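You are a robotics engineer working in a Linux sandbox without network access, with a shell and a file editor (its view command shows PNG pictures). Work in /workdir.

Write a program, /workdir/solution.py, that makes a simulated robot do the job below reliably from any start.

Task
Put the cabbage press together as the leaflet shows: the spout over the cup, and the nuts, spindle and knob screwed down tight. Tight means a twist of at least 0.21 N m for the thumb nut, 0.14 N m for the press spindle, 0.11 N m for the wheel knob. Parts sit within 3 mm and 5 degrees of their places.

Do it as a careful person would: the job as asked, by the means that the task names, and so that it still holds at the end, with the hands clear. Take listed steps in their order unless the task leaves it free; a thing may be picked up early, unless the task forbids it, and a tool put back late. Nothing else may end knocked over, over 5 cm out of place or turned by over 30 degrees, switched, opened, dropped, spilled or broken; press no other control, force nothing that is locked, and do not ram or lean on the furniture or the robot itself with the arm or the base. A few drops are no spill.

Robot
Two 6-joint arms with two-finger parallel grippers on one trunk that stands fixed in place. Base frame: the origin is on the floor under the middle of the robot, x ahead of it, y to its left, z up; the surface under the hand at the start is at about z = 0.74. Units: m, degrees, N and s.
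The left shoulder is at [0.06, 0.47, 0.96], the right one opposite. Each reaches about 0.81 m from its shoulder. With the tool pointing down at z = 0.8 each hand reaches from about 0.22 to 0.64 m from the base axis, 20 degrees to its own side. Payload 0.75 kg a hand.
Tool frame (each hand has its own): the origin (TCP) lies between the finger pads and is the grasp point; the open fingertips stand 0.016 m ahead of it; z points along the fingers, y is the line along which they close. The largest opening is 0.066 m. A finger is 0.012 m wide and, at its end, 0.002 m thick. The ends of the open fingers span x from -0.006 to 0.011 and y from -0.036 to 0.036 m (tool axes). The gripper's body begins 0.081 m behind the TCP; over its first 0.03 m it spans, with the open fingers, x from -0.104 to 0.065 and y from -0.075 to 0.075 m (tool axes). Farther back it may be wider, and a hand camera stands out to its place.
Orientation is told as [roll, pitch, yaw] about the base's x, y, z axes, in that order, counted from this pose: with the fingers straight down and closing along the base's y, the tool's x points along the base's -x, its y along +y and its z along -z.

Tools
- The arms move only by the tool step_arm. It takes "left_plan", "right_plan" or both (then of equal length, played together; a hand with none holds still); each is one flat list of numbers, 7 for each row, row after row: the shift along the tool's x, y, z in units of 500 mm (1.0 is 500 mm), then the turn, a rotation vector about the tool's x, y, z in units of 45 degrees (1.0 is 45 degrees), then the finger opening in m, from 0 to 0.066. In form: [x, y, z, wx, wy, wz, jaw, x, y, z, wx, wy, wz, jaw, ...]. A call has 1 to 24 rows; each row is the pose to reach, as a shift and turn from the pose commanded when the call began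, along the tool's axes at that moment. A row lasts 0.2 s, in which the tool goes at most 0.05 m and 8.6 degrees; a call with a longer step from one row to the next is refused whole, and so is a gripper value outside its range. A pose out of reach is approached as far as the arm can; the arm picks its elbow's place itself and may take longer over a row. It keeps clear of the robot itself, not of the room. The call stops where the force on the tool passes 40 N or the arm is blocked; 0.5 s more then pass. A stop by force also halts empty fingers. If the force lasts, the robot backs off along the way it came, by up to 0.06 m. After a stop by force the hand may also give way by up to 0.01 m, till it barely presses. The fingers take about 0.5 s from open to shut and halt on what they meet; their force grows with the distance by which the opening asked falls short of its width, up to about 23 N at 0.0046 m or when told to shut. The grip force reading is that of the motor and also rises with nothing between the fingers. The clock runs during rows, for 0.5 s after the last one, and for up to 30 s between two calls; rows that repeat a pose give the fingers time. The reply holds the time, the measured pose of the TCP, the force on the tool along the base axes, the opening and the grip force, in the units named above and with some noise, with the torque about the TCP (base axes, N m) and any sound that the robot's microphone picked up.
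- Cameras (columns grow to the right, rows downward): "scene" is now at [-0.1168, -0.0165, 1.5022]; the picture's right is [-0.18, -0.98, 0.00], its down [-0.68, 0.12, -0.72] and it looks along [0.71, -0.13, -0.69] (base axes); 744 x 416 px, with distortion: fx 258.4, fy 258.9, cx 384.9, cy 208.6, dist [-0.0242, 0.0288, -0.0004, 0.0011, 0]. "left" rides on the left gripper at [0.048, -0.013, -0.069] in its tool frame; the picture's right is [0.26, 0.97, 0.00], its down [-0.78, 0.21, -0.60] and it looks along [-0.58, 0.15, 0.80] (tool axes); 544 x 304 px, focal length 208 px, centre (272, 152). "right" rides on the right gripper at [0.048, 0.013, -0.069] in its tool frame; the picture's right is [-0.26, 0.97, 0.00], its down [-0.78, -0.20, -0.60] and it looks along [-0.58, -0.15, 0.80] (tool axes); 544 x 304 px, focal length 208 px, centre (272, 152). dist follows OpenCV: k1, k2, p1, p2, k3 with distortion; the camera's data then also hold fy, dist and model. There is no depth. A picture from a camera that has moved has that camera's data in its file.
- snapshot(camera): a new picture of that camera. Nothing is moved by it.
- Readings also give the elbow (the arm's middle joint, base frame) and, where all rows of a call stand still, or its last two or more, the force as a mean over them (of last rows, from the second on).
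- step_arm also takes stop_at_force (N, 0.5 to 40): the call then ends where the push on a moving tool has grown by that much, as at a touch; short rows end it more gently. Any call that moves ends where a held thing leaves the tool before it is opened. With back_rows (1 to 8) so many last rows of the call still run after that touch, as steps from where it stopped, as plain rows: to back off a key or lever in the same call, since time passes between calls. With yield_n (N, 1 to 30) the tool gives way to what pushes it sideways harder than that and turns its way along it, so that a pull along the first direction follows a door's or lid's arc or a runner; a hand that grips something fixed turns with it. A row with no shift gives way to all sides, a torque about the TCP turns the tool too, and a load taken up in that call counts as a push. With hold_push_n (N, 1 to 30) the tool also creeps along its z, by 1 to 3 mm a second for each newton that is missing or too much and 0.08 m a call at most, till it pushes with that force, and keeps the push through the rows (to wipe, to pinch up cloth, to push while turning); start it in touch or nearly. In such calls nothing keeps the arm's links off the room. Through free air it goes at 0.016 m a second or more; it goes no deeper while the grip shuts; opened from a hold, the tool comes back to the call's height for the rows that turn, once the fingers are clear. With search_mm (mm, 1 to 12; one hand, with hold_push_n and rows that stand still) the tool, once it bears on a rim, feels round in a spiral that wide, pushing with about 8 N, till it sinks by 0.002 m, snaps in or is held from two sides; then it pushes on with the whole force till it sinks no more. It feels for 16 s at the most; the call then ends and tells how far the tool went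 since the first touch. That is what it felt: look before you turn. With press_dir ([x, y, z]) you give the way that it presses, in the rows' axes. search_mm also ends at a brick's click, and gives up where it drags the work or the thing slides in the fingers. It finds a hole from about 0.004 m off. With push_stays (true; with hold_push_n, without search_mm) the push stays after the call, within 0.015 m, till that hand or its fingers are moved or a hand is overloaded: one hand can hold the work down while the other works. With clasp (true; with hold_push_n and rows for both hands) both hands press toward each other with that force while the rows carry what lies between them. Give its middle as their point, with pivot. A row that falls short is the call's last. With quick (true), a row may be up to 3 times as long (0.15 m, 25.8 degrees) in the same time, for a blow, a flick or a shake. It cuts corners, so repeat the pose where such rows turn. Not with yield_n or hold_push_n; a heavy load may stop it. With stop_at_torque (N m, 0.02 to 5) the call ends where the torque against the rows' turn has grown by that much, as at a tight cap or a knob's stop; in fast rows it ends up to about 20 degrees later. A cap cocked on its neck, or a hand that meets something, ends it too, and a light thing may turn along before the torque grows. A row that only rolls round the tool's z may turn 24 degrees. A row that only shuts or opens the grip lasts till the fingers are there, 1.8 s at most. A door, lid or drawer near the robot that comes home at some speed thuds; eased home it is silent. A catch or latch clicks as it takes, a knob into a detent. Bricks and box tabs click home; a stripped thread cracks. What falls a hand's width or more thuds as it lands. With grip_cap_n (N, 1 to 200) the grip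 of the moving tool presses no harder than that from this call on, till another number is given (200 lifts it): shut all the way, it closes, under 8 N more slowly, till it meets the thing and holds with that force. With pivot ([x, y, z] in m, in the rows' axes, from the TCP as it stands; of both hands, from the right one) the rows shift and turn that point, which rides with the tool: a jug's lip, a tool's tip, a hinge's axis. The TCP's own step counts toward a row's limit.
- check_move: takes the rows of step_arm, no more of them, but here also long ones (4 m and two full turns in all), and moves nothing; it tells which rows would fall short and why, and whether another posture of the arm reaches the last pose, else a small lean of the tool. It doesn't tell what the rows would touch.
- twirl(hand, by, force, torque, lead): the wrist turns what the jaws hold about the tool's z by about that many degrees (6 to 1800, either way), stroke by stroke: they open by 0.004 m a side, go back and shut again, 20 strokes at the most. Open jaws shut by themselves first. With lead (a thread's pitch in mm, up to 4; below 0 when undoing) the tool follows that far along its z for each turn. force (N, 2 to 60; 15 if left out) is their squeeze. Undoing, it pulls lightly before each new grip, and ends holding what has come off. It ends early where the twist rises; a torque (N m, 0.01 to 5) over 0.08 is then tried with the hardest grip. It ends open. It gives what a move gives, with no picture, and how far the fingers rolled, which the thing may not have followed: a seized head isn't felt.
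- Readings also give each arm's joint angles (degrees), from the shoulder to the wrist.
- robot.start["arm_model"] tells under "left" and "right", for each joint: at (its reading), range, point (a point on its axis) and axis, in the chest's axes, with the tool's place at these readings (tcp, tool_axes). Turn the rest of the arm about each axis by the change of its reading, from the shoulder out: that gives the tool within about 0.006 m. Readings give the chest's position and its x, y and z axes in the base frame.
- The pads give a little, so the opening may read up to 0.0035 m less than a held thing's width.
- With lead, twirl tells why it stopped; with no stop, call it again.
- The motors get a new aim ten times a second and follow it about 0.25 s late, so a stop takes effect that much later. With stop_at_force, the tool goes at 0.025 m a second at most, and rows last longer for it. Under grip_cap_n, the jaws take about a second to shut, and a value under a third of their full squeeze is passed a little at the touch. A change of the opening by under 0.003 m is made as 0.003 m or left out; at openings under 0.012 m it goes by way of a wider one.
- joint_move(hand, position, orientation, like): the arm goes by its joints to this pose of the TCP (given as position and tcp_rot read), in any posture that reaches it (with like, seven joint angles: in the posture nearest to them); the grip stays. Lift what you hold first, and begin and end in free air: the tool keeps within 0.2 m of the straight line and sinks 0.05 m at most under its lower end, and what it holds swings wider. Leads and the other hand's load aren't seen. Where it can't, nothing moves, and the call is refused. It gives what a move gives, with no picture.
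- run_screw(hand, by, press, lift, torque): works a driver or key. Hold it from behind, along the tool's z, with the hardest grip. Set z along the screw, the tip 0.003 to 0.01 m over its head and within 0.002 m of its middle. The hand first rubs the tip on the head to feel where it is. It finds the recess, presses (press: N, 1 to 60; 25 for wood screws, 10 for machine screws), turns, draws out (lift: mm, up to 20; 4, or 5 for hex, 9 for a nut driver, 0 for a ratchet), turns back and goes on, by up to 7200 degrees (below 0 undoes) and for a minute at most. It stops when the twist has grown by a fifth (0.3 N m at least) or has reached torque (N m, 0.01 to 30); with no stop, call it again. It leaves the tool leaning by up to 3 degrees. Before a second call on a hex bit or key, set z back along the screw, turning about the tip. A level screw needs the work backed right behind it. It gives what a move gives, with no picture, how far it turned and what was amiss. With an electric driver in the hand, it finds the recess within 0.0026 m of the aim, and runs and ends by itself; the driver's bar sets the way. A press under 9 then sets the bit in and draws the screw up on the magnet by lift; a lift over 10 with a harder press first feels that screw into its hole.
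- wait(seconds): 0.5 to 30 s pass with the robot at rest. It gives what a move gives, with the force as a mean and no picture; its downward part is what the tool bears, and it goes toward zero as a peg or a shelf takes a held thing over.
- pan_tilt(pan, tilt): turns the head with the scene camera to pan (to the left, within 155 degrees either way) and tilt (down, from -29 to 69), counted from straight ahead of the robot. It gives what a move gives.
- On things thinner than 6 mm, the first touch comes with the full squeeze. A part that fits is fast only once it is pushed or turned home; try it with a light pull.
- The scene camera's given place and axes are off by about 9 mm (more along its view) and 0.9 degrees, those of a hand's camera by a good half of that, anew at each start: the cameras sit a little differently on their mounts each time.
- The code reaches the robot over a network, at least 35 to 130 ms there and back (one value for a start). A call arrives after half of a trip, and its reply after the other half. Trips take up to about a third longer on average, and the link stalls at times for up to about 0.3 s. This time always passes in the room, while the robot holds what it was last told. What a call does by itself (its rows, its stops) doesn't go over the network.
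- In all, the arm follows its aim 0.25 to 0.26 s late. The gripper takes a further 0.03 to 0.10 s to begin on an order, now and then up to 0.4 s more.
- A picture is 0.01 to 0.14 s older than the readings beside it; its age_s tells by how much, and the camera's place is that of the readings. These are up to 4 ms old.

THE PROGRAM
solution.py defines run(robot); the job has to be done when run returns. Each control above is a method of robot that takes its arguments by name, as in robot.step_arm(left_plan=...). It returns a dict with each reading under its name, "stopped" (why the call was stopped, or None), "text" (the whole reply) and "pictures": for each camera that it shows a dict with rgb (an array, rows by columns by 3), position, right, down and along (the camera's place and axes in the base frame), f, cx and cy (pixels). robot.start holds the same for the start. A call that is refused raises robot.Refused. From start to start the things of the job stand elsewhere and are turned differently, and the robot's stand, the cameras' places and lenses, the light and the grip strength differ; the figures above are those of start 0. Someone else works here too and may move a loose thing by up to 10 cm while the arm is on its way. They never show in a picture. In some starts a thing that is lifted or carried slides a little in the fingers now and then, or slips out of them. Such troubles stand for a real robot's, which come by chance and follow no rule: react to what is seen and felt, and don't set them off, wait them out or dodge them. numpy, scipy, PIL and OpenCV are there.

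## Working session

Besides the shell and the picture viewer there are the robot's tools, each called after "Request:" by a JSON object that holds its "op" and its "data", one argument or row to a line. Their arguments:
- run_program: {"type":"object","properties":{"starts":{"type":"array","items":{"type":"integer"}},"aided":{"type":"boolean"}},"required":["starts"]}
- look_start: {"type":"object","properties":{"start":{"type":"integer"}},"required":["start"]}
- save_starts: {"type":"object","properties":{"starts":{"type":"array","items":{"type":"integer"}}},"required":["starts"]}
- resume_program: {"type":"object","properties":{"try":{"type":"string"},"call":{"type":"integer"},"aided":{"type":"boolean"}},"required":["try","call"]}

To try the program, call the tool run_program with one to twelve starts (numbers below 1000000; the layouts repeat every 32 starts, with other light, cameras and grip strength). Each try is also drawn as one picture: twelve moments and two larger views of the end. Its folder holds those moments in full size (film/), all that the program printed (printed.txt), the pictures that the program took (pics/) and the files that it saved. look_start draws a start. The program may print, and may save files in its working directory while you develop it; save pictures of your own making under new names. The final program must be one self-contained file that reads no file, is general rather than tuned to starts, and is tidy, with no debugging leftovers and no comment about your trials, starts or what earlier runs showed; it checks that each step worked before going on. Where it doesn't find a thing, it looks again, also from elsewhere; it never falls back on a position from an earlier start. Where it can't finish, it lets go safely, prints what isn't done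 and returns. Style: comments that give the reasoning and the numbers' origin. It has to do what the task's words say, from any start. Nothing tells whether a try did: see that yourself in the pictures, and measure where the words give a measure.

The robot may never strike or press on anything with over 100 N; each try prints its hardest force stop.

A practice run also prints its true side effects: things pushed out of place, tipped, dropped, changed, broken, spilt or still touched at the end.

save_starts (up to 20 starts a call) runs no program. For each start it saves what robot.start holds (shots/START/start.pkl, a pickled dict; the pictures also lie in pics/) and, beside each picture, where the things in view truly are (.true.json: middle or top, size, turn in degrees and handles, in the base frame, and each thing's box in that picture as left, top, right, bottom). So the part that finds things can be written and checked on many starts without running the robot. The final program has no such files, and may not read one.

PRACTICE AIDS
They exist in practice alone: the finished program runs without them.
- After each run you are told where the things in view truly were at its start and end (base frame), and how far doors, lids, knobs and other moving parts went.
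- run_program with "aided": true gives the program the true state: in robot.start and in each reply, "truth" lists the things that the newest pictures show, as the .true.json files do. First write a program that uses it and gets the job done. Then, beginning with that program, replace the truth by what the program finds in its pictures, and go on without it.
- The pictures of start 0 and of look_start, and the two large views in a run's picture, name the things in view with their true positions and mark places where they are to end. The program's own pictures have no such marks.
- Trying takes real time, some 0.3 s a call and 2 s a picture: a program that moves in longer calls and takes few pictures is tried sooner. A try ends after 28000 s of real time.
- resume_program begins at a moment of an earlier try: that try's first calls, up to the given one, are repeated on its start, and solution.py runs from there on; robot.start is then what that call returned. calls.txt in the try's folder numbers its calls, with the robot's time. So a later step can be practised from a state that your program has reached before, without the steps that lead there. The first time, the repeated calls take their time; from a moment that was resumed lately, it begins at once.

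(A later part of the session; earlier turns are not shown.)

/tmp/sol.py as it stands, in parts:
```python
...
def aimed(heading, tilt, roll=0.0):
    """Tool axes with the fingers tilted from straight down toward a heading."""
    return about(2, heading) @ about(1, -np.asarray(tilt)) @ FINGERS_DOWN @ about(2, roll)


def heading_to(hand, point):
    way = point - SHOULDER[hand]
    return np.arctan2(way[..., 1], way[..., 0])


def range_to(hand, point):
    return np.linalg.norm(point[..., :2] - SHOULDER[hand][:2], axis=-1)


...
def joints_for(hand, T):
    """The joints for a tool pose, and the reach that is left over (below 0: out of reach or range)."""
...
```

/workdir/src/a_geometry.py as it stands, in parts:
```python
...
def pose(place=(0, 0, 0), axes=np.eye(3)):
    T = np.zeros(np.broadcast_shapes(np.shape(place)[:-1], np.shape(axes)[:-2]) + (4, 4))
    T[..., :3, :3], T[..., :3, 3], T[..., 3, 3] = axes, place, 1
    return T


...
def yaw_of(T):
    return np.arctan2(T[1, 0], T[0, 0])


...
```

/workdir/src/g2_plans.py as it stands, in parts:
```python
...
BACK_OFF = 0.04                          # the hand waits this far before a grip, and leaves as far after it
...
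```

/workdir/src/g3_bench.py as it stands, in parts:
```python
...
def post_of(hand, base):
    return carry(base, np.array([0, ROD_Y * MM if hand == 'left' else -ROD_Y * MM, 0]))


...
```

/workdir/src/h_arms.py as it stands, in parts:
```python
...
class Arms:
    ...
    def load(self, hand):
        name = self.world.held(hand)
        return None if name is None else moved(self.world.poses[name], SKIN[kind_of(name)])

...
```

```bash
cd /workdir; cat src/g2_plans.py | sed -n 1,70p; cat src/n_job.py
```

```text
from g_room import *

# ----------------------------------------------------------------------------
# Choosing grips, and places to look from.
# ----------------------------------------------------------------------------

WIDE = 0.066
LIFT = 0.04                              # a part is raised this far before it is carried; the board's pegs are shorter
BACK_OFF = 0.04                          # the hand waits this far before a grip, and leaves as far after it
# Where a part is gripped, in mm: the width between the pads, that spot's distance from the part's axis,
# its height, and how far before the TCP it lies (the tips reach to 16); then the price of that hold,
# and by how many degrees the pads are out of square with the axis.
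Hold = namedtuple('Hold', 'width radius height ahead price skew', defaults=[0, 0])
HOLDS = dict(cup=[Hold(47, 0, 18, 8)], pan=[Hold(2.6, 58.7, 23.5, 6)], basket=[Hold(4.7, 46, 50, 2)],
             plunger=[Hold(20.6, 0, 54, 5)], sleeve=[Hold(19.8, 0, 104, 4), Hold(19.8, 0, 85, 4, 0.3)],
             beam=[Hold(31.8, 0, 9, 10)], nut=[Hold(29, 0, 10, 9)], knob=[Hold(25.2, 0, 11, 8)],
             wheel=[Hold(8, 41.8, 7, 11.5)], spindle=[Hold(27.5, 0, 47.5, 8), Hold(6.8, 0, 67, 9, 1.0)],
             spout=[Hold(10.2, 73, 12.7, 10)])           # only to turn the pan by, once the basket is in
# Makeshift holds, to get a lying part out of a bad place, or to turn one that is upside down on its side.
MAKESHIFT, LAST_RESORT, SHANK = 4.0, 10.0, 13.2
RESCUES = dict(sleeve=[Hold(19.8, 0, height, 11, MAKESHIFT) for height in (40, 60, 80)],
               nut=[Hold(29, 0, 7, 12, MAKESHIFT), Hold(15, 0, 7.5, 10, MAKESHIFT + 1, 90)],
               knob=[Hold(25.2, 0, 9, 9, MAKESHIFT), Hold(23, 0, 11.5, 10, MAKESHIFT + 1, 90)],
               cup=[Hold(47, 0, 10, 8, MAKESHIFT), Hold(26, 0, 13, 5, MAKESHIFT + 1, 90)],
               spindle=[Hold(27.5, 0, 47.5, 8, MAKESHIFT), Hold(27.5, 0, 47.5, 12, MAKESHIFT + 0.5),
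                        *[Hold(SHANK, 0, height, 11, MAKESHIFT + 0.5) for height in (12, 26)], Hold(6.8, 0, 73, 11, MAKESHIFT + 1.5),
                        *[Hold(29.3, 0, 47.5, 9, MAKESHIFT + abs(skew) / 12, skew) for skew in (-30, -15, 15, 30)],
                        # Where its collar is out of reach, fingers that shut askew on the shank hold it or turn it their way.
                        *[Hold(15 + abs(skew) * 0.28, 0, 11, 13.5, LAST_RESORT, skew) for skew in (-52, -44, -30, 30, 44, 52)]])
AIR = 14 * MM                            # the fingers open this much wider than the part


class Grips:
    """All ways to grip one kind of part: tool poses in the part's frame, with widths and prices."""

    def __init__(self, kind):
        self.poses, self.widths, self.prices = np.zeros((0, 4, 4)), np.zeros(0), np.zeros(0)
        headings = np.arange(0, 360, 180 if kind in ('beam', 'spout') else 15)
        if kind in BY_WALL:
            self.add(HOLDS[kind], headings, np.arange(-50, 51, 10), (1, -1))
        else:
            self.add(HOLDS[kind], headings, np.arange(-110, 111, 10))
        if kind in RESCUES:              # a lying part has its y axis level
            self.add(RESCUES[kind], np.array([-12, 0, 12, 168, 180, 192]), np.r_[-150:-29:5, 30:151:5])

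    def add(self, holds, headings, tilts, sides=(0,)):
        heading, tilt, which, side = (a.ravel() for a in np.meshgrid(headings * DEG, tilts * DEG, range(len(holds)), sides))
        width, radius, height, ahead, price, skew = np.array(holds)[which].T
        axes = about(2, heading) @ about(0, skew * DEG) @ aimed(0 * heading, tilt)
        spot = radius[:, None] * np.where(side[:, None], side[:, None] * axes[..., 1], EX) + np.outer(height, EZ)
        self.poses = np.vstack([self.poses, pose((spot - ahead[:, None] * axes[..., 2]) * MM, axes)])
        self.widths = np.r_[self.widths, width * MM]
        self.prices = np.r_[self.prices, price + np.abs(side) * (tilt / (30 * DEG)) ** 2]       # a tilt at a wall lets the part swing


GRIPS = {kind: Grips(kind) for kind in HOLDS}


def backed_off(T, distance=BACK_OFF):
    """The tool drawn back from a grip, half along the fingers and half upward."""
    return shifted(T, distance * unit(EZ - T[..., :3, 2]))


def strain(hand, *poses, margin=4 * MM):
    """How awkward the worst of these poses is; infinite where one is not within reach by that margin."""
    worst = 0
    for T in poses:
        q, spare = joints_for(hand, T)
        tilt = np.arccos(np.clip(-T[..., 2, 2], -1, 1))
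        cost = ((tilt / (50 * DEG)) ** 2 + 3 * np.exp(-np.maximum(spare, 0) / 0.008) + 0.3 * (q[..., 3] / (60 * DEG)) ** 2
from m_search import *

# ----------------------------------------------------------------------------
# The job.
# ----------------------------------------------------------------------------

WATCHED = ('sleeve', 'beam', 'spindle')  # the hand that holds these cannot see their guides well
TURNED = dict(dict.fromkeys(THREADS, Screwing), pan=Aiming)
PATIENCE, MOST_STEPS = 4, 70             # troubles in a row, and steps in all, before the job is given up


class Job:
    def __init__(self, robot):
        self.robot, self.world = robot, World(robot.start)
        self.arms = Arms(robot, self.world)
        self.eyes = Eyes(self.arms)
        self.search, self.bench = Search(self.arms, self.eyes), None
        self.todo, self.loose = list(SEATS), None        # loose: a part that is on but has yet to be turned home
        self.troubles, self.shaken, self.aimed = 0, False, False

    def seated(self, name):
        """Whether a part sits on its seat within what the task allows, but for the turn that is still to come."""
        T, seat = inverse(self.world.at('base')) @ self.world.at(name), SEATS[name]
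        off, length = T[:3, 3] / MM - seat.place, THREADS.get(kind_of(name), Thread(0, 0, 0)).length
        turned = min(abs(wrap(yaw_of(T) - yaw * DEG)) for yaw in seat.yaws) if seat.yaws else 0
        note('   SEATED?', name, off.round(1), round(lean_of(T) / DEG, 1), round(turned / DEG, 1))  #dev
        return size(off[:2]) < 2.7 and -3 - length < off[2] < 3 and lean_of(T) < 4.5 * DEG and turned < 20 * DEG

    def inspect(self, name, cameras=()):
        """Whether the part is seen to sit right: by the cameras as they stand, else from two more sides."""
        seen = [name in self.eyes.look_at_press(camera, name) for camera in cameras]
        for hand in sorted(HANDS, key=lambda hand: range_to(hand, self.world.at(name)[:3, 3])):
            if any(seen) and self.seated(name):
                break
            if self.eyes.face(hand, middle_of(name, self.world.at(name)), 0.2, 35 * DEG):
                seen.append(name in self.eyes.look_at_press(hand, name))
        truth_of(kind_of(name))  #dev
        if not any(seen):
            self.world.drop(name)
        return any(seen) and self.seated(name)

    def accept(self, name):
        """The part is in: from now on it goes with the press."""
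        world = self.world
        world.attach(name, 'base')
        seat = pose(carry(world.at('base'), np.multiply(SEATS[name].place, MM)), about(2, yaw_of(world.at(name))))
        ways = [0, 1, 3, 4] + [2] * (kind_of(name) not in THREADS)
        world.assume(name, 'base', seat, np.eye(6)[ways], np.array([0.7 * MM, 0.7 * MM, 0.5 * MM, 0.5 * DEG, 0.5 * DEG])[ways])
        self.todo.remove(name)
        self.loose, self.troubles = name if kind_of(name) in TURNED else None, 0

    def rise(self, name):
        """How far a part must go straight up to come free."""
        T = inverse(self.world.at('base')) @ self.world.at(name)
        on_guide = size(T[:2, 3] / MM - SEATS[name].place[:2]) < 15
        return max(LIFT, on_guide * ((SEATS[name].place[2] + SEATS[name].entry) * MM + HOVER - T[2, 3]))

    def slide(self, goal, ways):
        before = self.world.at('base')
        try:
            Sliding(self.arms, self.eyes, goal, ways).run()
        finally:
            if size((self.world.at('base') - before)[:2, 3]) > 0.02:         # part of the way is progress, too
                self.troubles = 0

    def put(self, carrying):
        carrying.build_in(watched=kind_of(carrying.name) in WATCHED or self.troubles > 0)
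        if not self.inspect(carrying.name, carrying.cameras):
            raise Trouble(f'the {carrying.name} does not sit right')
        self.accept(carrying.name)

    def act(self, action):
        what, name, how, spots = action
        note('ACTION', what, name, (how.hand, round(how.cost, 1), how.goal[:3, 3], 'tilt', round(np.degrees(np.arccos(-(how.goal @ how.grip)[2, 2])))) if what != 'slide' else how[0][:3, 3], 't', S['t'])  #dev
        if what == 'slide':
            return self.slide(*how)
        carrying = Carrying(self.arms, self.eyes, name, how.hand)
        try:
            carrying.take(how, self.rise(name))
            if what == 'relay':
                self.bench.relays[name] += 1
                carrying.lay_down(spots)
            else:
                self.put(carrying)
        except Trouble:
            self.world.mishaps[how.hand].append(self.world.at(how.hand))
            raise

    def away(self):
        return size((self.world.at('base') - self.bench.home)[:2, 3]) > NEAR_HOME + 5 * MM

    def clear_hand(self, hand):
        """Lay down what the hand holds; else open it and draw it back."""
        world, arms, name = self.world, self.arms, self.world.held(hand)
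        arms.relax(hand)
        if name:
            carrying, bases = Carrying(arms, self.eyes, name, hand), [world.at('base'), self.bench.home]
            if world.at(name)[2, 3] < TABLE + 0.22:
                carrying.check(arms.glide(hand, shifted(world.at(hand), self.rise(name) * EZ)), 'lifting')
            self.eyes.look(hand, name)
            # If it cannot be set down as it should rest, it goes down as it hangs.
            balls, T = arms.cloud(hand), world.at(name)
            hanging = pose((T[2, 3] - (balls[:, 2] - balls[:, 3]).min() + TABLE + PRESS + 1 * MM) * EZ, T[:3, :3])
            stops = [self.bench.aside_stop(name, bases, rest) for rest in [*restings(name, T), hanging]]
            carrying.lay_down(next((stop for stop in stops if best_goal(stop, hand) is not None), stops[-1]))
        elif world.at(hand)[2, 3] < PARK[hand][2, 3] - 0.05:
            if arms.jaw[hand] == 0:
                arms.grip(hand, world.opening[hand] + AIR)
            arms.glide(hand, backed_off(world.at(hand), 0.06))

    def regroup(self):
        """After a trouble: free the hands and see how things lie."""
        for hand in sorted(HANDS, key=lambda hand: bool(self.world.held(hand))):
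            self.clear_hand(hand)
        if self.bench:
            self.search.update()
        if self.loose and not self.inspect(self.loose):
            self.world.attach(self.loose, None)
            self.todo, self.loose = [self.loose] + self.todo, None
            self.search.update()
        for name in self.todo[:2] if self.bench else ():         # one that slipped over its guide may have gone home by itself
            if self.seated(name) and self.inspect(name):
                self.accept(name)
        self.shaken = False

    def survey(self):
        self.bench, self.troubles = Bench(self.world, self.search.survey()), 0

    def build(self):
        if self.loose:
            TURNED[kind_of(self.loose)](self.arms, self.eyes, self.loose).run()
            self.world.attach(self.loose, 'base')
            self.loose, self.troubles = None, 0
            return
        action = self.bench.next_action(self.todo)
        if action is None:
            raise Trouble(f'no way was found to put the {self.todo[0]} in')
        self.act(action)

    def take_back(self):
        action = self.bench.way_home(self.todo)
        if action is None:
            raise Trouble('no way was found to slide the press back')
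        self.act(action)

    def check_spout(self):
        """The later steps may have turned the pan."""
        Aiming(self.arms, self.eyes, 'pan').run(3.3 * DEG)
        self.world.attach('pan', 'base')
        self.aimed = True

    def attempt(self, step):
        try:
            step()
        except (Trouble, self.robot.Refused) as trouble:
            print(f'Trouble: {trouble}.')
            note('TROUBLE', trouble); truth_of('')  #dev
            self.troubles, self.shaken = self.troubles + 1, True

    def persist(self, step, needed):
        """Repeat a step while it is needed."""
        for _ in range(MOST_STEPS):
            if self.troubles > PATIENCE or not (self.shaken or needed()):
                break
            checkpoint(self, f'{self.todo[:1]} {self.loose}')  #dev
            self.attempt(self.regroup if self.shaken else step)

    def astray(self):
        """A last look from both sides: the parts of the press that should show there and do not."""
        missed = {name: 0 for name in ['base', *SEATS] if name not in self.todo}
        for hand in HANDS:
            if self.eyes.face(hand, self.world.at('base')[:3, 3] + 0.1 * EZ, 0.28, 50 * DEG):
                picture = self.eyes.picture(hand)
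                for name in missed:
                    missed[name] += self.eyes.fit(hand, picture, name).fails()
        return [name for name in missed if missed[name] == 2]

    def finish(self):
        if self.bench and not self.shaken:
            for name in self.astray():
                print(f'Not done: the {name} is no longer seen in its place.')
        truth_of('')  #dev
        for hand in HANDS:
            self.arms.travel(hand, PARK[hand])

    def run(self):
        self.persist(self.survey, lambda: self.bench is None)
        if self.bench:
            self.persist(self.build, lambda: self.todo or self.loose)
            self.troubles = min(self.troubles, PATIENCE - 1)     # a half-built press is taken back as well
            self.persist(self.take_back, self.away)
            self.persist(self.check_spout, lambda: not (self.aimed or self.todo))
        self.attempt(self.finish)
        undone = [f'the {self.loose} is not turned home'] * bool(self.loose) + [f'the {name} is not in' for name in self.todo]
        if self.bench and self.away():
            undone.append('the press is not back in its place')
        if not (self.aimed or self.todo):
            undone.append('the spout is not seen to point at the cup')
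        print('Not done: ' + '; '.join(undone) + '.' if undone else 'All parts are in and screwed down.')
        note('END', undone, 't', S['t'])  #dev


def run(robot):
    Job(robot).run()
```

```bash
cd /workdir; cat src/j_skills.py; cat dev/rec.py
```

```text
from i_eyes import *

# ----------------------------------------------------------------------------
# Taking parts up and putting them in their places.
# ----------------------------------------------------------------------------

PRESS = 5 * MM                           # overtravel that makes the soft arm bear on a thing with about 3 N


class Carrying:
    """One part on its way in one hand."""

    def __init__(self, arms, eyes, name, hand):
        self.arms, self.eyes, self.world, self.name, self.hand = arms, eyes, arms.world, name, hand
        self.cameras, self.parent, self.target = [hand], None, None

    def check(self, stopped, doing):
        if stopped:
            raise Trouble(f'{doing} the {self.name}: {stopped}')

    def approach(self, move):
        """Bring the open fingers round the part."""
        arms, world, name, hand = self.arms, self.world, self.name, self.hand
        arms.jaw[hand] = min(move.width + AIR, WIDE)
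        planned = world.at(name)
        arms.travel(hand, backed_off(planned @ move.grip))
        for distance in (0.02, 0):
            if not self.eyes.look(hand, name):
                world.drop(name)
                raise Trouble(f'the {name} is not where it was')
            if planned[:3, 2] @ world.at(name)[:3, 2] < np.cos(25 * DEG):
                raise Trouble(f'the {name} lies otherwise than it seemed')
            arms.settle(hand, backed_off(world.at(name) @ move.grip, distance), across=1.5 * MM, tries=2 if distance else 4)
        self.eyes.look(hand, name)

    def shut(self, move):
        world, name = self.world, self.name
        self.arms.grip(self.hand, 0)
        opening = world.opening[self.hand] + 1 * MM      # the pads give
        if abs(opening - move.width) < 3.5 * MM:
            return
        if name != 'spindle' or abs(opening - SHANK * MM) > 2 * MM or lean_of(world.at(name)) < 20 * DEG:
            world.drop(name)
            raise Trouble(f'the grip on the {name} is {opening / MM:.0f} mm wide')
        tool, T = world.at(self.hand), world.at(name)    # it has turned on the table till its shank lies square between the pads
        angle = wrap(2 * (np.arctan2(*tool[1::-1, 1]) + np.pi / 2 - np.arctan2(*T[1::-1, 2]))) / 2
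        pads = pose(carry(tool, 0.012 * EZ))
        world.loosen(name, doubt(np.array([4, 4, 1]), 3), step_between(T, pads @ pose(axes=about(2, angle)) @ inverse(pads) @ T))

    def take(self, move, rise):
        """Grip the part and lift it straight up. A curved wall turns till it lies square between the pads."""
        arms, world, name, hand = self.arms, self.world, self.name, self.hand
        self.approach(move)
        self.shut(move)
        world.attach(name, hand)
        world.loosen(name, world.play(name, (0.7, 2, 0.7), (1, 1.5, 1), 4 * (kind_of(name) in BY_WALL)))
        self.check(arms.glide(hand, shifted(world.at(hand), rise * EZ)), 'lifting')
        self.eyes.look(hand, name)
        note('   in hand', (step_between(inverse(move.grip), world.poses[name]) / ([MM] * 3 + [DEG] * 3)).round(1))  #dev

    def foot(self):
        return self.world.poses[self.name][:3, 3]

    def goal(self):
        return self.world.at(self.parent) @ self.target

    def miss(self):
        """Where the part's foot is, seen from its goal."""
        return self.world.at(self.name)[:3, 3] - self.goal()[:3, 3]

    def tool_for(self, height):
        return shifted(self.goal(), height * EZ) @ inverse(self.world.poses[self.name])

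    def look(self):
        for camera in self.cameras:
            self.eyes.look_at_press(camera, self.name) if self.parent else self.eyes.look(camera, self.name)
        note('   AT', self.name, (self.miss() / MM).round(1), 'lean', (self.world.at(self.name)[:2, 2] / DEG).round(1)); truth_of(kind_of(self.name))  #dev

    def arrive(self, stop, parent):
        """Carry the part to above the stop's best pose for it."""
        world, goal = self.world, best_goal(stop, self.hand)
        if goal is None:
            raise Trouble(f'the {self.name} lies badly in the hand')
        self.parent, self.target = parent, inverse(world.at(parent)) @ goal
        self.arms.travel(self.hand, self.tool_for(stop.rise))
        world.loosen(self.name, world.play(self.name, (0.3, 0.1, 0.3), (0.7, 0.7, 0.3)))

    def call_watcher(self, height):
        """The other hand's camera comes to see the guide from the side."""
        if len(self.cameras) == 1 and self.eyes.face(OTHER[self.hand], self.goal()[:3, 3] + height * EZ, 0.2, 55 * DEG):
            self.cameras.append(OTHER[self.hand])

    def line_up(self, height):
        """Bring the part over its guide, by what the cameras see."""
        for above, across in ((12 * MM, 2 * MM), (5 * MM, 1 * MM)):
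            self.look()
            if self.miss()[2] > height + above - 4 * MM or above < 6 * MM:
                self.arms.settle(self.hand, self.tool_for(height + above), self.foot(), across, upward=3 * MM)

    def bear_down(self, height, within, guided=False):
        """Lower the part to that height, and wiggle it while it is held up. True if it got there."""
        arms = self.arms
        self.check(arms.dip(self.hand, self.foot(), self.miss()[2] - height + PRESS), 'lowering')
        for radius in (2.5, 4, 6) if guided else (1.2, 2.2, 3.2):
            note('   DOWN', self.name, (self.miss() / MM).round(1), 'wanted', round(height / MM, 1))  #dev
            if self.miss()[2] < height + within:
                break
            self.check(arms.wiggle(self.hand, self.foot(), self.goal()[:3, 3], radius * MM, PRESS + 1 * MM, guided), 'wiggling')
        self.world.loosen(self.name, self.world.play(self.name, (0.5, 0.1, 0.5), (0.5, 1, 0.3)))
        self.look()
        return self.miss()[2] < height + within

    def enter(self, entry):
        """Get the part into the guide that begins that far over its goal."""
        depth = min(entry, 4 * MM)
        for within in (2, 2.4, 2.8, 3.2):                # what the fingers hide may hang a little lower than it seems
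            self.line_up(entry)
            if self.bear_down(entry - depth, within * MM) and size(self.miss()[:2]) < 2.5 * MM:
                return
            self.check(self.arms.dip(self.hand, self.foot(), -0.008), 'lifting')
            self.call_watcher(entry)
        raise Trouble(f'the {self.name} does not go in')

    def sink(self):
        """Lower the part along its guide, by stretches short enough that a jam stays gentle."""
        for _ in range(9):
            left = self.miss()[2]
            if left < 10 * MM:
                break
            wanted = max(left - 0.035, 5 * MM)
            self.check(self.arms.glide(self.hand, self.tool_for(wanted), 0.008), 'lowering')
            jammed = self.miss()[2] > wanted + 8 * MM and not self.bear_down(self.miss()[2] - 4 * MM, 1.5 * MM, guided=True)
            if jammed and kind_of(self.name) == 'sleeve' and self.miss()[2] < 0.07:
                return                   # only the hand's push to the side holds it up; let go, it slips the rest of the way
        if self.miss()[2] > 2 * MM and not self.bear_down(0, 3 * MM) and self.miss()[2] > 8 * MM:
            raise Trouble(f'the {self.name} does not go all the way down')

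    def release(self):
        arms, world, hand = self.arms, self.world, self.hand
        arms.relax(hand)                 # a push that is left would jerk the opening fingers
        world.attach(self.name, None)
        arms.grip(hand, world.opening[hand] + AIR + 1 * MM)
        world.loosen(self.name, doubt(1, 1.5))
        self.check(arms.glide(hand, backed_off(world.at(hand))), 'leaving')

    def build_in(self, watched):
        """Put the part on its seat in the press."""
        world, name, entry = self.world, self.name, SEATS[self.name].entry * MM
        self.arrive(seat_stop(world, name), 'base')
        if watched:
            self.call_watcher(entry)
        self.enter(entry)
        self.sink()
        self.release()
        if entry > 8 * MM:               # a long guide holds the part on its axis, however it has turned in the fingers
            slipped = self.miss()[2] * (self.miss()[2] > 10 * MM)
            world.loosen(name, doubt(np.array([3, 3, 1]), 3), -slipped * np.eye(6)[2])
            upright = pose(self.goal()[:3, 3], about(2, yaw_of(world.at(name))))
            world.assume(name, 'base', upright, np.eye(6)[[0, 1, 3, 4]], (1 * MM, 1 * MM, 1 * DEG, 1 * DEG))

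    def lay_down(self, stop):
        """Put the part on the table."""
        self.arrive(stop, None)
        self.look()
        self.arms.settle(self.hand, self.tool_for(8 * MM), self.foot(), across=4 * MM, upward=3 * MM, tries=2)
        self.check(self.arms.glide(self.hand, self.tool_for(-PRESS), 0.004), 'lowering')
        self.release()
        self.world.assume(self.name, None, self.goal(), np.eye(6)[2:5], (0.3 * MM, 0.3 * DEG, 0.3 * DEG))
        if lean_of(self.goal()) > 20 * DEG:
            self.world.suspect(self.name)
        self.look()


class Aiming:
    """The pan, which turns freely on the pedestal, is turned there till its spout points at the cup."""

    def __init__(self, arms, eyes, name):
        self.arms, self.eyes, self.world, self.name = arms, eyes, arms.world, name

    def measure(self):
        """By what angle the pan has yet to be turned."""
        world, name = self.world, self.name
        hands = sorted(HANDS, key=lambda hand: range_to(hand, world.at(name)[:3, 3]))
        if not any(self.eyes.find_mouth(hand) for hand in hands):
            hand = first_of(hand for hand in hands if self.eyes.face(hand, world.at(name)[:3, 3], 0.22, 15 * DEG))
            if hand:
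                world.recast(name, self.eyes.spun(hand, self.eyes.picture(hand), name, world.at(name)))
            raise Trouble('the spout does not show where it should')
        note('   SPOUT', round(wrap(yaw_of(seats(name, world.at('base'))[0]) - yaw_of(world.at(name))) / DEG, 1)); truth_of('pan', 'base')  #dev
        return wrap(yaw_of(seats(name, world.at('base'))[0]) - yaw_of(world.at(name)))

    def turn(self, angle):
        """Grip the wall, or else the spout, and lead it about the pan's axis."""
        arms, world, name = self.arms, self.world, self.name
        move = first_of(best_move(Stop(world, name, world.at(name)), seat_stop(world, name), by=by) for by in (name, 'spout'))
        if move is None:
            raise Trouble(f'no hand gets at the {name} to turn it')
        carrying, hand = Carrying(arms, self.eyes, name, move.hand), move.hand
        carrying.approach(move)
        axis, start = pose(world.at(name)[:3, 3]), world.at(hand)
        carrying.shut(move)
        goal = axis @ pose(axes=about(2, angle)) @ inverse(axis) @ start
        along = unit((goal - start)[:3, 3])
        for _ in range(3):
            short = (goal - world.at(hand))[:3, 3] @ along
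            note('   TURN', round(angle / DEG, 1), 'short', round(short / MM, 1))  #dev
            if short < 0.8 * MM:
                break
            carrying.check(arms.glide(hand, goal, 0.003), 'turning')
        world.loosen(name, doubt(0, 3 * EZ), angle * np.eye(6)[5])
        carrying.release()

    def run(self, within=2 * DEG):
        """The task allows 5 degrees, and the measure is good to about 1."""
        angle = self.measure()
        for _ in range(4):
            if abs(angle) > within:
                self.turn(angle)
                angle = self.measure()
        if abs(angle) > 4 * DEG:
            raise Trouble('the spout does not point at the cup')


class Sliding:
    """The press on its way to another place, with a hand on each rod; ways are the hands' poses along it."""

    def __init__(self, arms, eyes, goal, ways):
        self.arms, self.eyes, self.world, self.goal, self.ways = arms, eyes, arms.world, goal, ways
        self.start, self.held = self.world.at('base'), {}        # held: where each hand is, from the foot of its rod

    def take_hold(self):
        arms, world = self.arms, self.world
        for hand in HANDS:
            arms.jaw[hand] = POST_OPENING
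            arms.travel(hand, self.ways[hand][0] @ pose(-BACK_OFF * EZ))
            if not self.eyes.look_at_press(hand):
                raise Trouble('the press is not where it was')
        planned, self.start = self.start, world.at('base')
        for hand in HANDS:
            grip = shifted(self.ways[hand][0], post_of(hand, self.start) - post_of(hand, planned))
            arms.settle(hand, grip, across=2.5 * MM, upward=5 * MM, tries=2)
        self.set_jaws(0)
        self.held = {hand: world.at(hand)[:3, 3] - post_of(hand, self.start) for hand in HANDS}

    def set_jaws(self, opening):
        self.arms.jaw = dict.fromkeys(HANDS, opening)
        self.arms.play({hand: [self.arms.aim[hand]] for hand in HANDS})

    def pull(self, way):
        """The hands' forces. As read from the arms' bend, the bare base takes 11 N a hand, and each part 0.35 of
        its weight more. Once the nuts hold all together, the hands also bear some of the weight."""
        built = [kind_of(name) for name in self.world.parts() if self.world.parents[name] == 'base']
        lift = 6 * (built.count('nut') == 2)
        drag = (11 + 3.2 * sum(WEIGHT.get(kind, 0) for kind in built) - 0.6 * lift) * way
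        couple = 0.2 * drag[1] * EX      # the plate's friction acts some 17 mm in front of the rods
        return np.array([drag + couple, drag - couple]) + lift * EZ

    def eased(self, forces, goals):
        """The forces with a squeeze along the rods' line that spares the harder pressed arm.

        An arm's first joint gives way at about 9 N m, and the pads slip along the fingers at about 20 N.
        """
        levers = np.array([(T[:3, 3] - SHOULDER[hand]) * [1, 1, 0] for hand, T in zip(HANDS, goals)])
        trials = forces + np.arange(-10, 11)[:, None, None] * np.array([EY, -EY])
        twists, pushes = np.cross(levers, trials)[..., 2], (trials * levers).sum(-1) / np.linalg.norm(levers, axis=1)
        return trials[((twists / 9) ** 6 + (pushes / 20) ** 6).sum(1).argmin()]

    def pose_at(self, hand, share):
        """Where the hand is after that share of the way."""
        way = self.ways[hand]
        post = post_of(hand, nudged(self.start, share * step_between(self.start, self.goal)))
        return pose(post + self.held[hand], nudged(way[0], share * step_between(way[0], way[-1]))[:3, :3])

    def haul(self):
        """Take up the force on the spot, then go by stretches of 25 mm at most. A hand that lags behind pulls harder in the next."""
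        way = (self.goal - self.start)[:3, 3] * [1, 1, 0]
        count, forces, trim = int(np.ceil(size(way) / 0.025)), self.pull(unit(way)), np.zeros(3)
        for stretch in range(count + 3):
            goals = [self.pose_at(hand, min(stretch / count, 1)) for hand in HANDS]
            stopped = self.arms.haul([shifted(T, trim) for T in goals], self.eased(forces, goals), unit(way))
            misses = np.array([(T - self.world.at(hand))[:3, 3] * [1, 1, 0] for hand, T in zip(HANDS, goals)])
            note('   SLID', stretch, count, (misses[:, :2] / MM).round(1).tolist(), self.eased(forces, goals).round().tolist())  #dev
            if stopped or min(self.world.opening.values()) < 3.5 * MM:
                raise Trouble(f'sliding the press: {stopped or "a hand has lost its rod"}')
            if size(misses[0] - misses[1]) > 0.035:
                raise Trouble('the press turns instead of sliding')
            if 0 < stretch < count:
                misses[:, 1] = misses[:, 1].mean()               # the rods' distance cannot change
                forces += np.clip(0.2 * misses / MM, -2, 2)      # across its length an arm gives 5 mm for each N
            elif stretch and size(misses.mean(0)) < 4 * MM:
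                break
            elif stretch:                                        # only its place is trimmed: turning it on the spot takes too much force
                trim += np.clip(misses.mean(0), -0.01, 0.01)

    def let_go(self):
        arms, world = self.arms, self.world
        arms.relax(*HANDS)
        left, right = (world.at(hand)[:3, 3] - self.held[hand] for hand in HANDS)
        now = standing(*(left + right)[:2] / 2, np.arctan2(*(left - right)[1::-1]) - np.pi / 2)
        world.loosen('base', doubt(np.array([5, 5, 0]), np.array([0, 0, 2.5])), step_between(self.start, now) * [1, 1, 0, 0, 0, 1])
        self.set_jaws(POST_OPENING)
        for hand in HANDS:
            arms.glide(hand, world.at(hand) @ pose(-BACK_OFF * EZ))

    def run(self):
        self.take_hold()
        try:
            if min(self.world.opening.values()) < 3.5 * MM:
                raise Trouble('a hand has missed its rod')
            self.haul()
        finally:
            self.let_go()
        if not [name for hand in HANDS for name in self.eyes.look_at_press(hand)]:
            raise Trouble('the press is not where the hands left it')
import sys; sys.path[:0]=['/workdir/dev','/workdir/src']
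import pickle,copy as _copy,time,os,numpy as np
np.set_printoptions(precision=3,suppress=True,linewidth=200)
_f=None; S=dict(n=0,t=0.,stdout=not os.getcwd().startswith('/workdir/runs'),quiet=False,truth=None)
def note(*a):
    global _f
    if S['quiet']: return
    if S['stdout']: return print(*a)
    if _f is None: _f=open('log.txt','a')
    print(*a,file=_f,flush=True)
log=note
def note_call(arms,control,args):
    r=arms.reading; S['n']+=1; S['t']=r.get('time_s',0); hs=[h for h in('left','right') if h+'_plan' in args or args.get('hand')==h]
    o={k:(np.round(v,3).tolist() if isinstance(v,(list,float)) else v) for k,v in args.items() if not k.endswith('_plan') and k!='hand'}
    s=' '.join(f"{h[0].upper()} n={len(args.get(h+'_plan',[]))//7} p={(arms.world.at(h)[:3,3]*1000).round(1)} F={r[h+'_ft_force']} w={r[h+'_gripper_width']*1000:.1f}/{r[h+'_gripper_force']}" for h in hs)
    if not S['stdout']:
        if control=='step_arm': S['pending']=(S['n'],hs,dict(arms.world.joints),{h:arms.world.held(h) for h in hs},bool(r['stopped']) or len(o)>0,{h:r[h+'_ft_force'] for h in hs})
    extra=[l for l in r['text'].split('\n') if l.strip() and not l.startswith(('time_s','left_','right_','chest','head','left joints','right joints','stops so far'))]
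    note(f"      #{S['n']} t={S['t']} {control if control!='step_arm' else ''} {s} {o or ''} {'STOP '+r['stopped'] if r['stopped'] else ''} {' | '.join(extra)}")
def note_aim(arms):
    if not S['stdout']: pickle.dump((*S['pending'],dict(arms.aim)),open('lag.pkl','ab'))
def note_picture(world,camera,reply):
    S['n']+=1; S['truth']=reply.get('truth'); shot=reply['pictures'][camera]
    if not S['stdout']:
        import cv2
        w=_copy.copy(world); w.cov=w.cov.astype(np.float32); os.makedirs('w',exist_ok=True)
        pickle.dump((w,camera,{k:v for k,v in shot.items() if k!='rgb'},S['truth']),open(f"w/{S['n']}.pkl",'wb'))
        cv2.imwrite(f"w/{S['n']}.png",shot['rgb'][...,::-1])
    note(f"      #{S['n']} picture {camera}")
def note_fit(fit,found):
    if found is None or not fit.count: return note(f"        fit {fit.name}: out of sight")
    s=fit.step/([1e-3]*3+[np.pi/180]*3)
    note(f"        fit {fit.name}: {'ok ' if found else 'NO '} q={fit.quality:.2f} n={fit.count} sur={fit.surprise:.0f} step={s.round(1)}")
def checkpoint(job,label):
    note(f"==== {label} after call {S['n']} t={S['t']} cpu={time.process_time():.0f}")
    if not S['stdout']:
        r=job.arms.robot; job.arms.robot=job.robot=None; pickle.dump((job,S['n']),open(f"ck{S['n']}.pkl",'wb')); job.arms.robot=job.robot=r
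def resume(robot,run,n):
    job,S['n']=pickle.load(open(f'/workdir/runs/{run}/ck{n}.pkl','rb')); job.arms.robot=job.robot=robot
    if not hasattr(job.arms,'roughness'): job.arms.bias={h:np.zeros(6) for h in('left','right')}; job.arms.roughness={h:np.ones(6) for h in('left','right')}
    w=job.world; w.__dict__.setdefault('rivals',{n:[] for n in w.poses}); w.__dict__.setdefault('mishaps',dict(left=[],right=[]))
    for k,v in type(job.search)(job.arms,job.eyes).__dict__.items(): job.search.__dict__.setdefault(k,v if k!='tumbled' else True)
    note('resumed',run,n,'time',robot.start.get('time_s')); return job
def truth_of(*words):
    for t in S['truth'] or []:
        if any(w in t['name'] for w in words): note('        TRUTH',t['name'],t['centre'],'yaw',t['yaw'],'tilt',t['tilt'],t['foot_top_z'],{k:v for k,v in t.items() if k not in('name','centre','yaw','tilt','foot_top_z','size','box')} or '')
def note_survey(world,front):
    if S['stdout']: return
    pickle.dump(({n:world.at(n) for n in world.parts()},front),open('layout.pkl','wb')); note('SURVEYED t',S['t'],'front',round(front,3),'cpu',round(time.process_time()))
```

```bash
cd /workdir/dev; export OMP_NUM_THREADS=1 OPENBLAS_NUM_THREADS=1; cat > /tmp/t244.py <<'EOF'
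import sys; sys.path[:0]=['/workdir/dev','/workdir/src']
from rec import *
from n_job import *
job,n=pickle.load(open('/workdir/runs/065_start244/ck746.pkl','rb'))
b=job.bench; w=job.world
print(w.at('base')[:3,3], np.degrees(yaw_of(w.at('base'))), b.home[:3,3], np.degrees(yaw_of(b.home)))
hand='left'
p=post_of(hand,w.at('base')); print(p, range_to(hand,p))
for tilt in (25,30,35,40,45,55,65):
  for aside in (-60,-40,-20,0,20,40,60):
    axes=aimed(heading_to(hand,p)+aside*DEG,tilt*DEG)
    T=pose(p+0.07*EZ-2*MM*axes[:,2],axes)
    q,sp=joints_for(hand,T); q2,sp2=joints_for(hand,T@pose(-BACK_OFF*EZ))
    print(tilt,aside,np.degrees(q).round(),round(float(sp),3),np.degrees(q2).round(),round(float(sp2),3))
EOF
python3 /tmp/t244.py; sed -n 70,80p ../src/g2_plans.py; python3 - <<'EOF'
import pickle
s=pickle.load(open('/workdir/shots/0/start.pkl','rb'))
for j in s['arm_model']['left']['joints'] if 'joints' in s['arm_model']['left'] else s['arm_model']['left'].items(): print(j)
EOF
grep -n "ACTION\|TROUBLE\|====" ../runs/065_start244/log.txt | tail -30
```

```text
[0.36  0.106 0.74 ] 5.04854742285771 [0.494 0.105 0.74 ] -0.5534517767214642
[0.353 0.19  0.74 ] 0.40483229117315783
25 -60 [-32.  22. 116. -38.  40. 101.] 0.235 [-30.  17. 116. -34.  46.  98.] 0.235
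25 -40 [-35.  19. 122. -42.  29.  84.] 0.26 [-32.  12. 123. -36.  34.  80.] 0.266
25 -20 [-39.  17. 126. -36.  18.  57.] 0.278 [-37.   9. 128. -29.  23.  51.] 0.288
25 0 [-44.  16. 127.  -0.  12.   0.] -0.089 [-44.   8. 130.  -0.  18.   0.] 0.295
25 20 [-49.  17. 126.  36.  18. -57.] 0.278 [-50.   9. 128.  29.  23. -51.] 0.288
25 40 [-53.  19. 122.  42.  29. -84.] 0.26 [-55.  12. 123.  36.  34. -80.] 0.266
25 60 [ -55.   22.  116.   38.   40. -101.] 0.235 [-58.  17. 116.  34.  46. -98.] 0.235
30 -60 [-30.  23. 117. -47.  41. 110.] 0.24 [-27.  17. 117. -42.  47. 107.] 0.241
30 -40 [-33.  19. 124. -55.  28.  99.] 0.271 [-30.  12. 126. -48.  33.  93.] 0.279
30 -20 [-37.  16. 129. -61.  15.  83.] -0.04 [-36.   8. 132. -47.  19.  70.] 0.306
30 0 [-44.  15. 131.  -0.   4.   0.] -0.23 [-44.   7. 134.  -0.   9.   0.] -0.134
30 20 [-50.  16. 129.  61.  15. -83.] -0.04 [-52.   8. 132.  47.  19. -70.] 0.306
30 40 [-55.  19. 124.  55.  28. -99.] 0.271 [-58.  12. 126.  48.  33. -93.] 0.279
30 60 [ -58.   23.  117.   47.   41. -110.] 0.24 [ -61.   17.  117.   42.   47. -107.] 0.241
35 -60 [-28.  24. 118. -54.  43. 119.] 0.244 [-24.  18. 118. -49.  48. 115.] 0.246
35 -40 [-30.  19. 126. -69.  29. 114.] 0.281 [-27.  12. 129. -60.  33. 107.] 0.291
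35 -20 [-36.  16. 132. -91.  15. 115.] -0.11 [-34.   8. 136. -73.  17.  98.] 0.323
35 0 [ -44.   15.  134. -180.    5.  180.] -1.658 [-44.   6. 138.  -0.   1.   0.] -0.287
35 20 [ -51.   16.  132.   91.   15. -115.] -0.11 [-53.   8. 136.  73.  17. -98.] 0.323
35 40 [ -57.   19.  126.   69.   29. -114.] 0.281 [ -60.   12.  129.   60.   33. -107.] 0.291
35 60 [ -60.   24.  118.   54.   43. -119.] 0.244 [ -63.   18.  118.   49.   48. -115.] 0.246
40 -60 [-25.  25. 119. -61.  46. 127.] 0.248 [-21.  20. 119. -56.  51. 123.] 0.25
40 -40 [-28.  20. 128. -81.  32. 127.] 0.289 [-24.  13. 131. -72.  36. 120.] 0.301
40 -20 [ -35.   17.  135. -114.   20.  138.] -0.502 [-32.   9. 139. -99.  20. 124.] -0.237
40 0 [ -44.   16.  137. -180.   13.  180.] -1.658 [ -44.    7.  142. -180.    9.  180.] -1.658
40 20 [ -53.   17.  135.  114.   20. -138.] -0.502 [ -55.    9.  139.   99.   20. -124.] -0.237
40 40 [ -59.   20.  128.   81.   32. -127.] 0.289 [ -63.   13.  131.   72.   36. -120.] 0.301
40 60 [ -62.   25.  119.   61.   46. -127.] 0.248 [ -66.   20.  119.   56.   51. -123.] 0.25
45 -60 [-23.  27. 119. -67.  49. 133.] 0.25 [-19.  22. 120. -61.  53. 130.] 0.253
45 -40 [-26.  22. 130. -90.  36. 138.] -0.089 [-22.  15. 133. -81.  39. 132.] 0.31
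45 -20 [ -33.   18.  137. -127.   26.  152.] -0.728 [ -30.   10.  142. -116.   26.  143.] -0.537
45 0 [ -44.   17.  140. -180.   22.  180.] -1.658 [ -44.    8.  146. -180.   18.  180.] -1.658
45 20 [ -54.   18.  137.  127.   26. -152.] -0.728 [ -57.   10.  142.  116.   26. -143.] -0.537
45 40 [ -61.   22.  130.   90.   36. -138.] -0.089 [ -66.   15.  133.   81.   39. -132.] 0.31
45 60 [ -64.   27.  119.   67.   49. -133.] 0.25 [ -69.   22.  120.   61.   53. -130.] 0.253
55 -60 [-20.  31. 120. -76.  57. 144.] 0.252 [-14.  27. 120. -70.  61. 142.] 0.255
55 -40 [ -23.   26.  132. -102.   47.  153.] -0.299 [-17.  20. 135. -94.  49. 150.] -0.163
55 -20 [ -31.   23.  141. -138.   42.  167.] -0.933 [ -27.   15.  147. -132.   42.  164.] -0.818
55 0 [ -44.   22.  144.  180.   41. -180.] -1.658 [ -44.   14.  151.  180.   40. -180.] -1.658
55 20 [ -56.   23.  141.  138.   42. -167.] -0.933 [ -61.   15.  147.  132.   42. -164.] -0.818
55 40 [ -65.   26.  132.  102.   47. -153.] -0.299 [ -70.   20.  135.   94.   49. -150.] -0.163
55 60 [ -68.   31.  120.   76.   57. -144.] 0.252 [ -73.   27.  120.   70.   61. -142.] 0.255
65 -60 [-17.  36. 119. -82.  66. 153.] 0.249 [-11.  33. 120. -76.  69. 151.] 0.252
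65 -40 [ -20.   32.  133. -108.   59.  164.] -0.407 [ -13.   27.  136. -101.   61.  162.] -0.28
65 -20 [ -29.   29.  143. -142.   59.  175.] -1.002 [ -23.   24.  149. -137.   60.  175.] -0.907
65 0 [ -44.   29.  146. -180.   60.  180.] -1.658 [ -44.   23.  154. -180.   63. -180.] -1.658
65 20 [ -59.   29.  143.  142.   59. -175.] -1.002 [ -64.   24.  149.  137.   60. -175.] -0.907
65 40 [ -68.   32.  133.  108.   59. -164.] -0.407 [ -74.   27.  136.  101.   61. -162.] -0.28
65 60 [ -70.   36.  119.   82.   66. -153.] 0.249 [ -76.   33.  120.   76.   69. -151.] 0.252
        cost = ((tilt / (50 * DEG)) ** 2 + 3 * np.exp(-np.maximum(spare, 0) / 0.008) + 0.3 * (q[..., 3] / (60 * DEG)) ** 2
                + 0.15 * (q[..., 5] / np.pi) ** 2 + 0.5 * np.exp((JOINT_LOW[4] - q[..., 4]) / (10 * DEG)))
        worst = np.maximum(worst, np.where(spare > margin, cost, np.inf))
    return worst


class Stop:
    """One end of a move: the poses in which a part may be taken up or set down there, all alike but for
    place and yaw, each with a price; how far straight up the part goes from there; and the other parts' poses."""

    def __init__(self, world, name, poses, rise=LIFT, prices=0.0, others=None):
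('at', [54.96, 31.09, 0.01, 64.55, 0.11, 85.6, 54.49])
('range', [[-175.0, 175.0], [-104.0, 70.0], [0.0, 0.0], [2.0, 178.0], [-175.0, 175.0], [-105.0, 126.0], [-175.0, 175.0]])
('point', [[0.06, 0.47, -0.0481], [0.06, 0.47, 0.0], [0.06, 0.47, 0.0], [0.1782, 0.3014, 0.2261], [0.2925, 0.1385, 0.2065], [0.3497, 0.057, 0.1966], [0.3482, 0.0587, 0.0919]])
('axis', [[0.0, 0.0, -1.0], [0.8187, 0.5742, 0.0], [0.0, 0.0, 0.0], [0.8187, 0.5742, 0.0], [-0.5714, 0.8147, 0.0984], [0.8186, 0.5744, -0.002], [0.0141, -0.0167, 0.9998]])
('slides', [False, False, False, False, False, False, False])
('tcp', [0.3469, 0.0603, -0.0031])
('tool_axes', [[-0.9999, 0.007, 0.0135], [0.0072, 0.9998, 0.0166], [-0.0133, 0.0167, -0.9998]])
1186:==== ['nut left'] None after call 333 t=542.7 cpu=172
1187:ACTION put nut left ('left', np.float64(0.1), array([0.357, 0.139, 0.898]), 'tilt', 10) t 542.7
1279:==== ['nut right'] nut left after call 356 t=576.1 cpu=178
1443:==== ['nut right'] None after call 426 t=692.6 cpu=180
1444:ACTION put nut right ('right', np.float64(0.1), array([ 0.354, -0.031,  0.898]), 'tilt', 0) t 692.6
1542:==== ['spindle'] nut right after call 450 t=724.3 cpu=185
1701:==== ['spindle'] None after call 519 t=830.8 cpu=187
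1702:ACTION put spindle ('right', np.float64(2.7), array([0.356, 0.054, 0.891]), 'tilt', 70) t 830.8
1856:==== ['wheel'] spindle after call 552 t=881.5 cpu=193
1965:==== ['wheel'] None after call 601 t=978.4 cpu=196
1966:ACTION put wheel ('right', np.float64(0.7), array([0.356, 0.055, 0.916]), 'tilt', 10) t 978.4
2088:==== ['knob'] None after call 628 t=1028.8 cpu=208
2089:ACTION put knob ('left', np.float64(-0.1), array([0.356, 0.055, 0.938]), 'tilt', 0) t 1028.8
2445:==== [] knob after call 681 t=1101.5 cpu=222
2550:==== [] None after call 727 t=1203.5 cpu=224
2551:ACTION slide base [0.356 0.105 0.74 ] t 1203.5
2636:==== [] None after call 746 t=1238.9 cpu=227
2637:TROUBLE no way was found to slide the press back
2654:==== [] None after call 746 t=1238.9 cpu=230
2670:==== [] None after call 756 t=1261.8 cpu=230
2671:TROUBLE no way was found to slide the press back
2688:==== [] None after call 756 t=1261.8 cpu=233
2700:==== [] None after call 763 t=1269.5 cpu=233
2701:TROUBLE no way was found to slide the press back
2718:==== [] None after call 763 t=1269.5 cpu=236
2730:==== [] None after call 770 t=1276.9 cpu=236
2731:TROUBLE no way was found to slide the press back
2748:==== [] None after call 770 t=1276.9 cpu=239
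2760:==== [] None after call 777 t=1284.7 cpu=239
2761:TROUBLE no way was found to slide the press back
```

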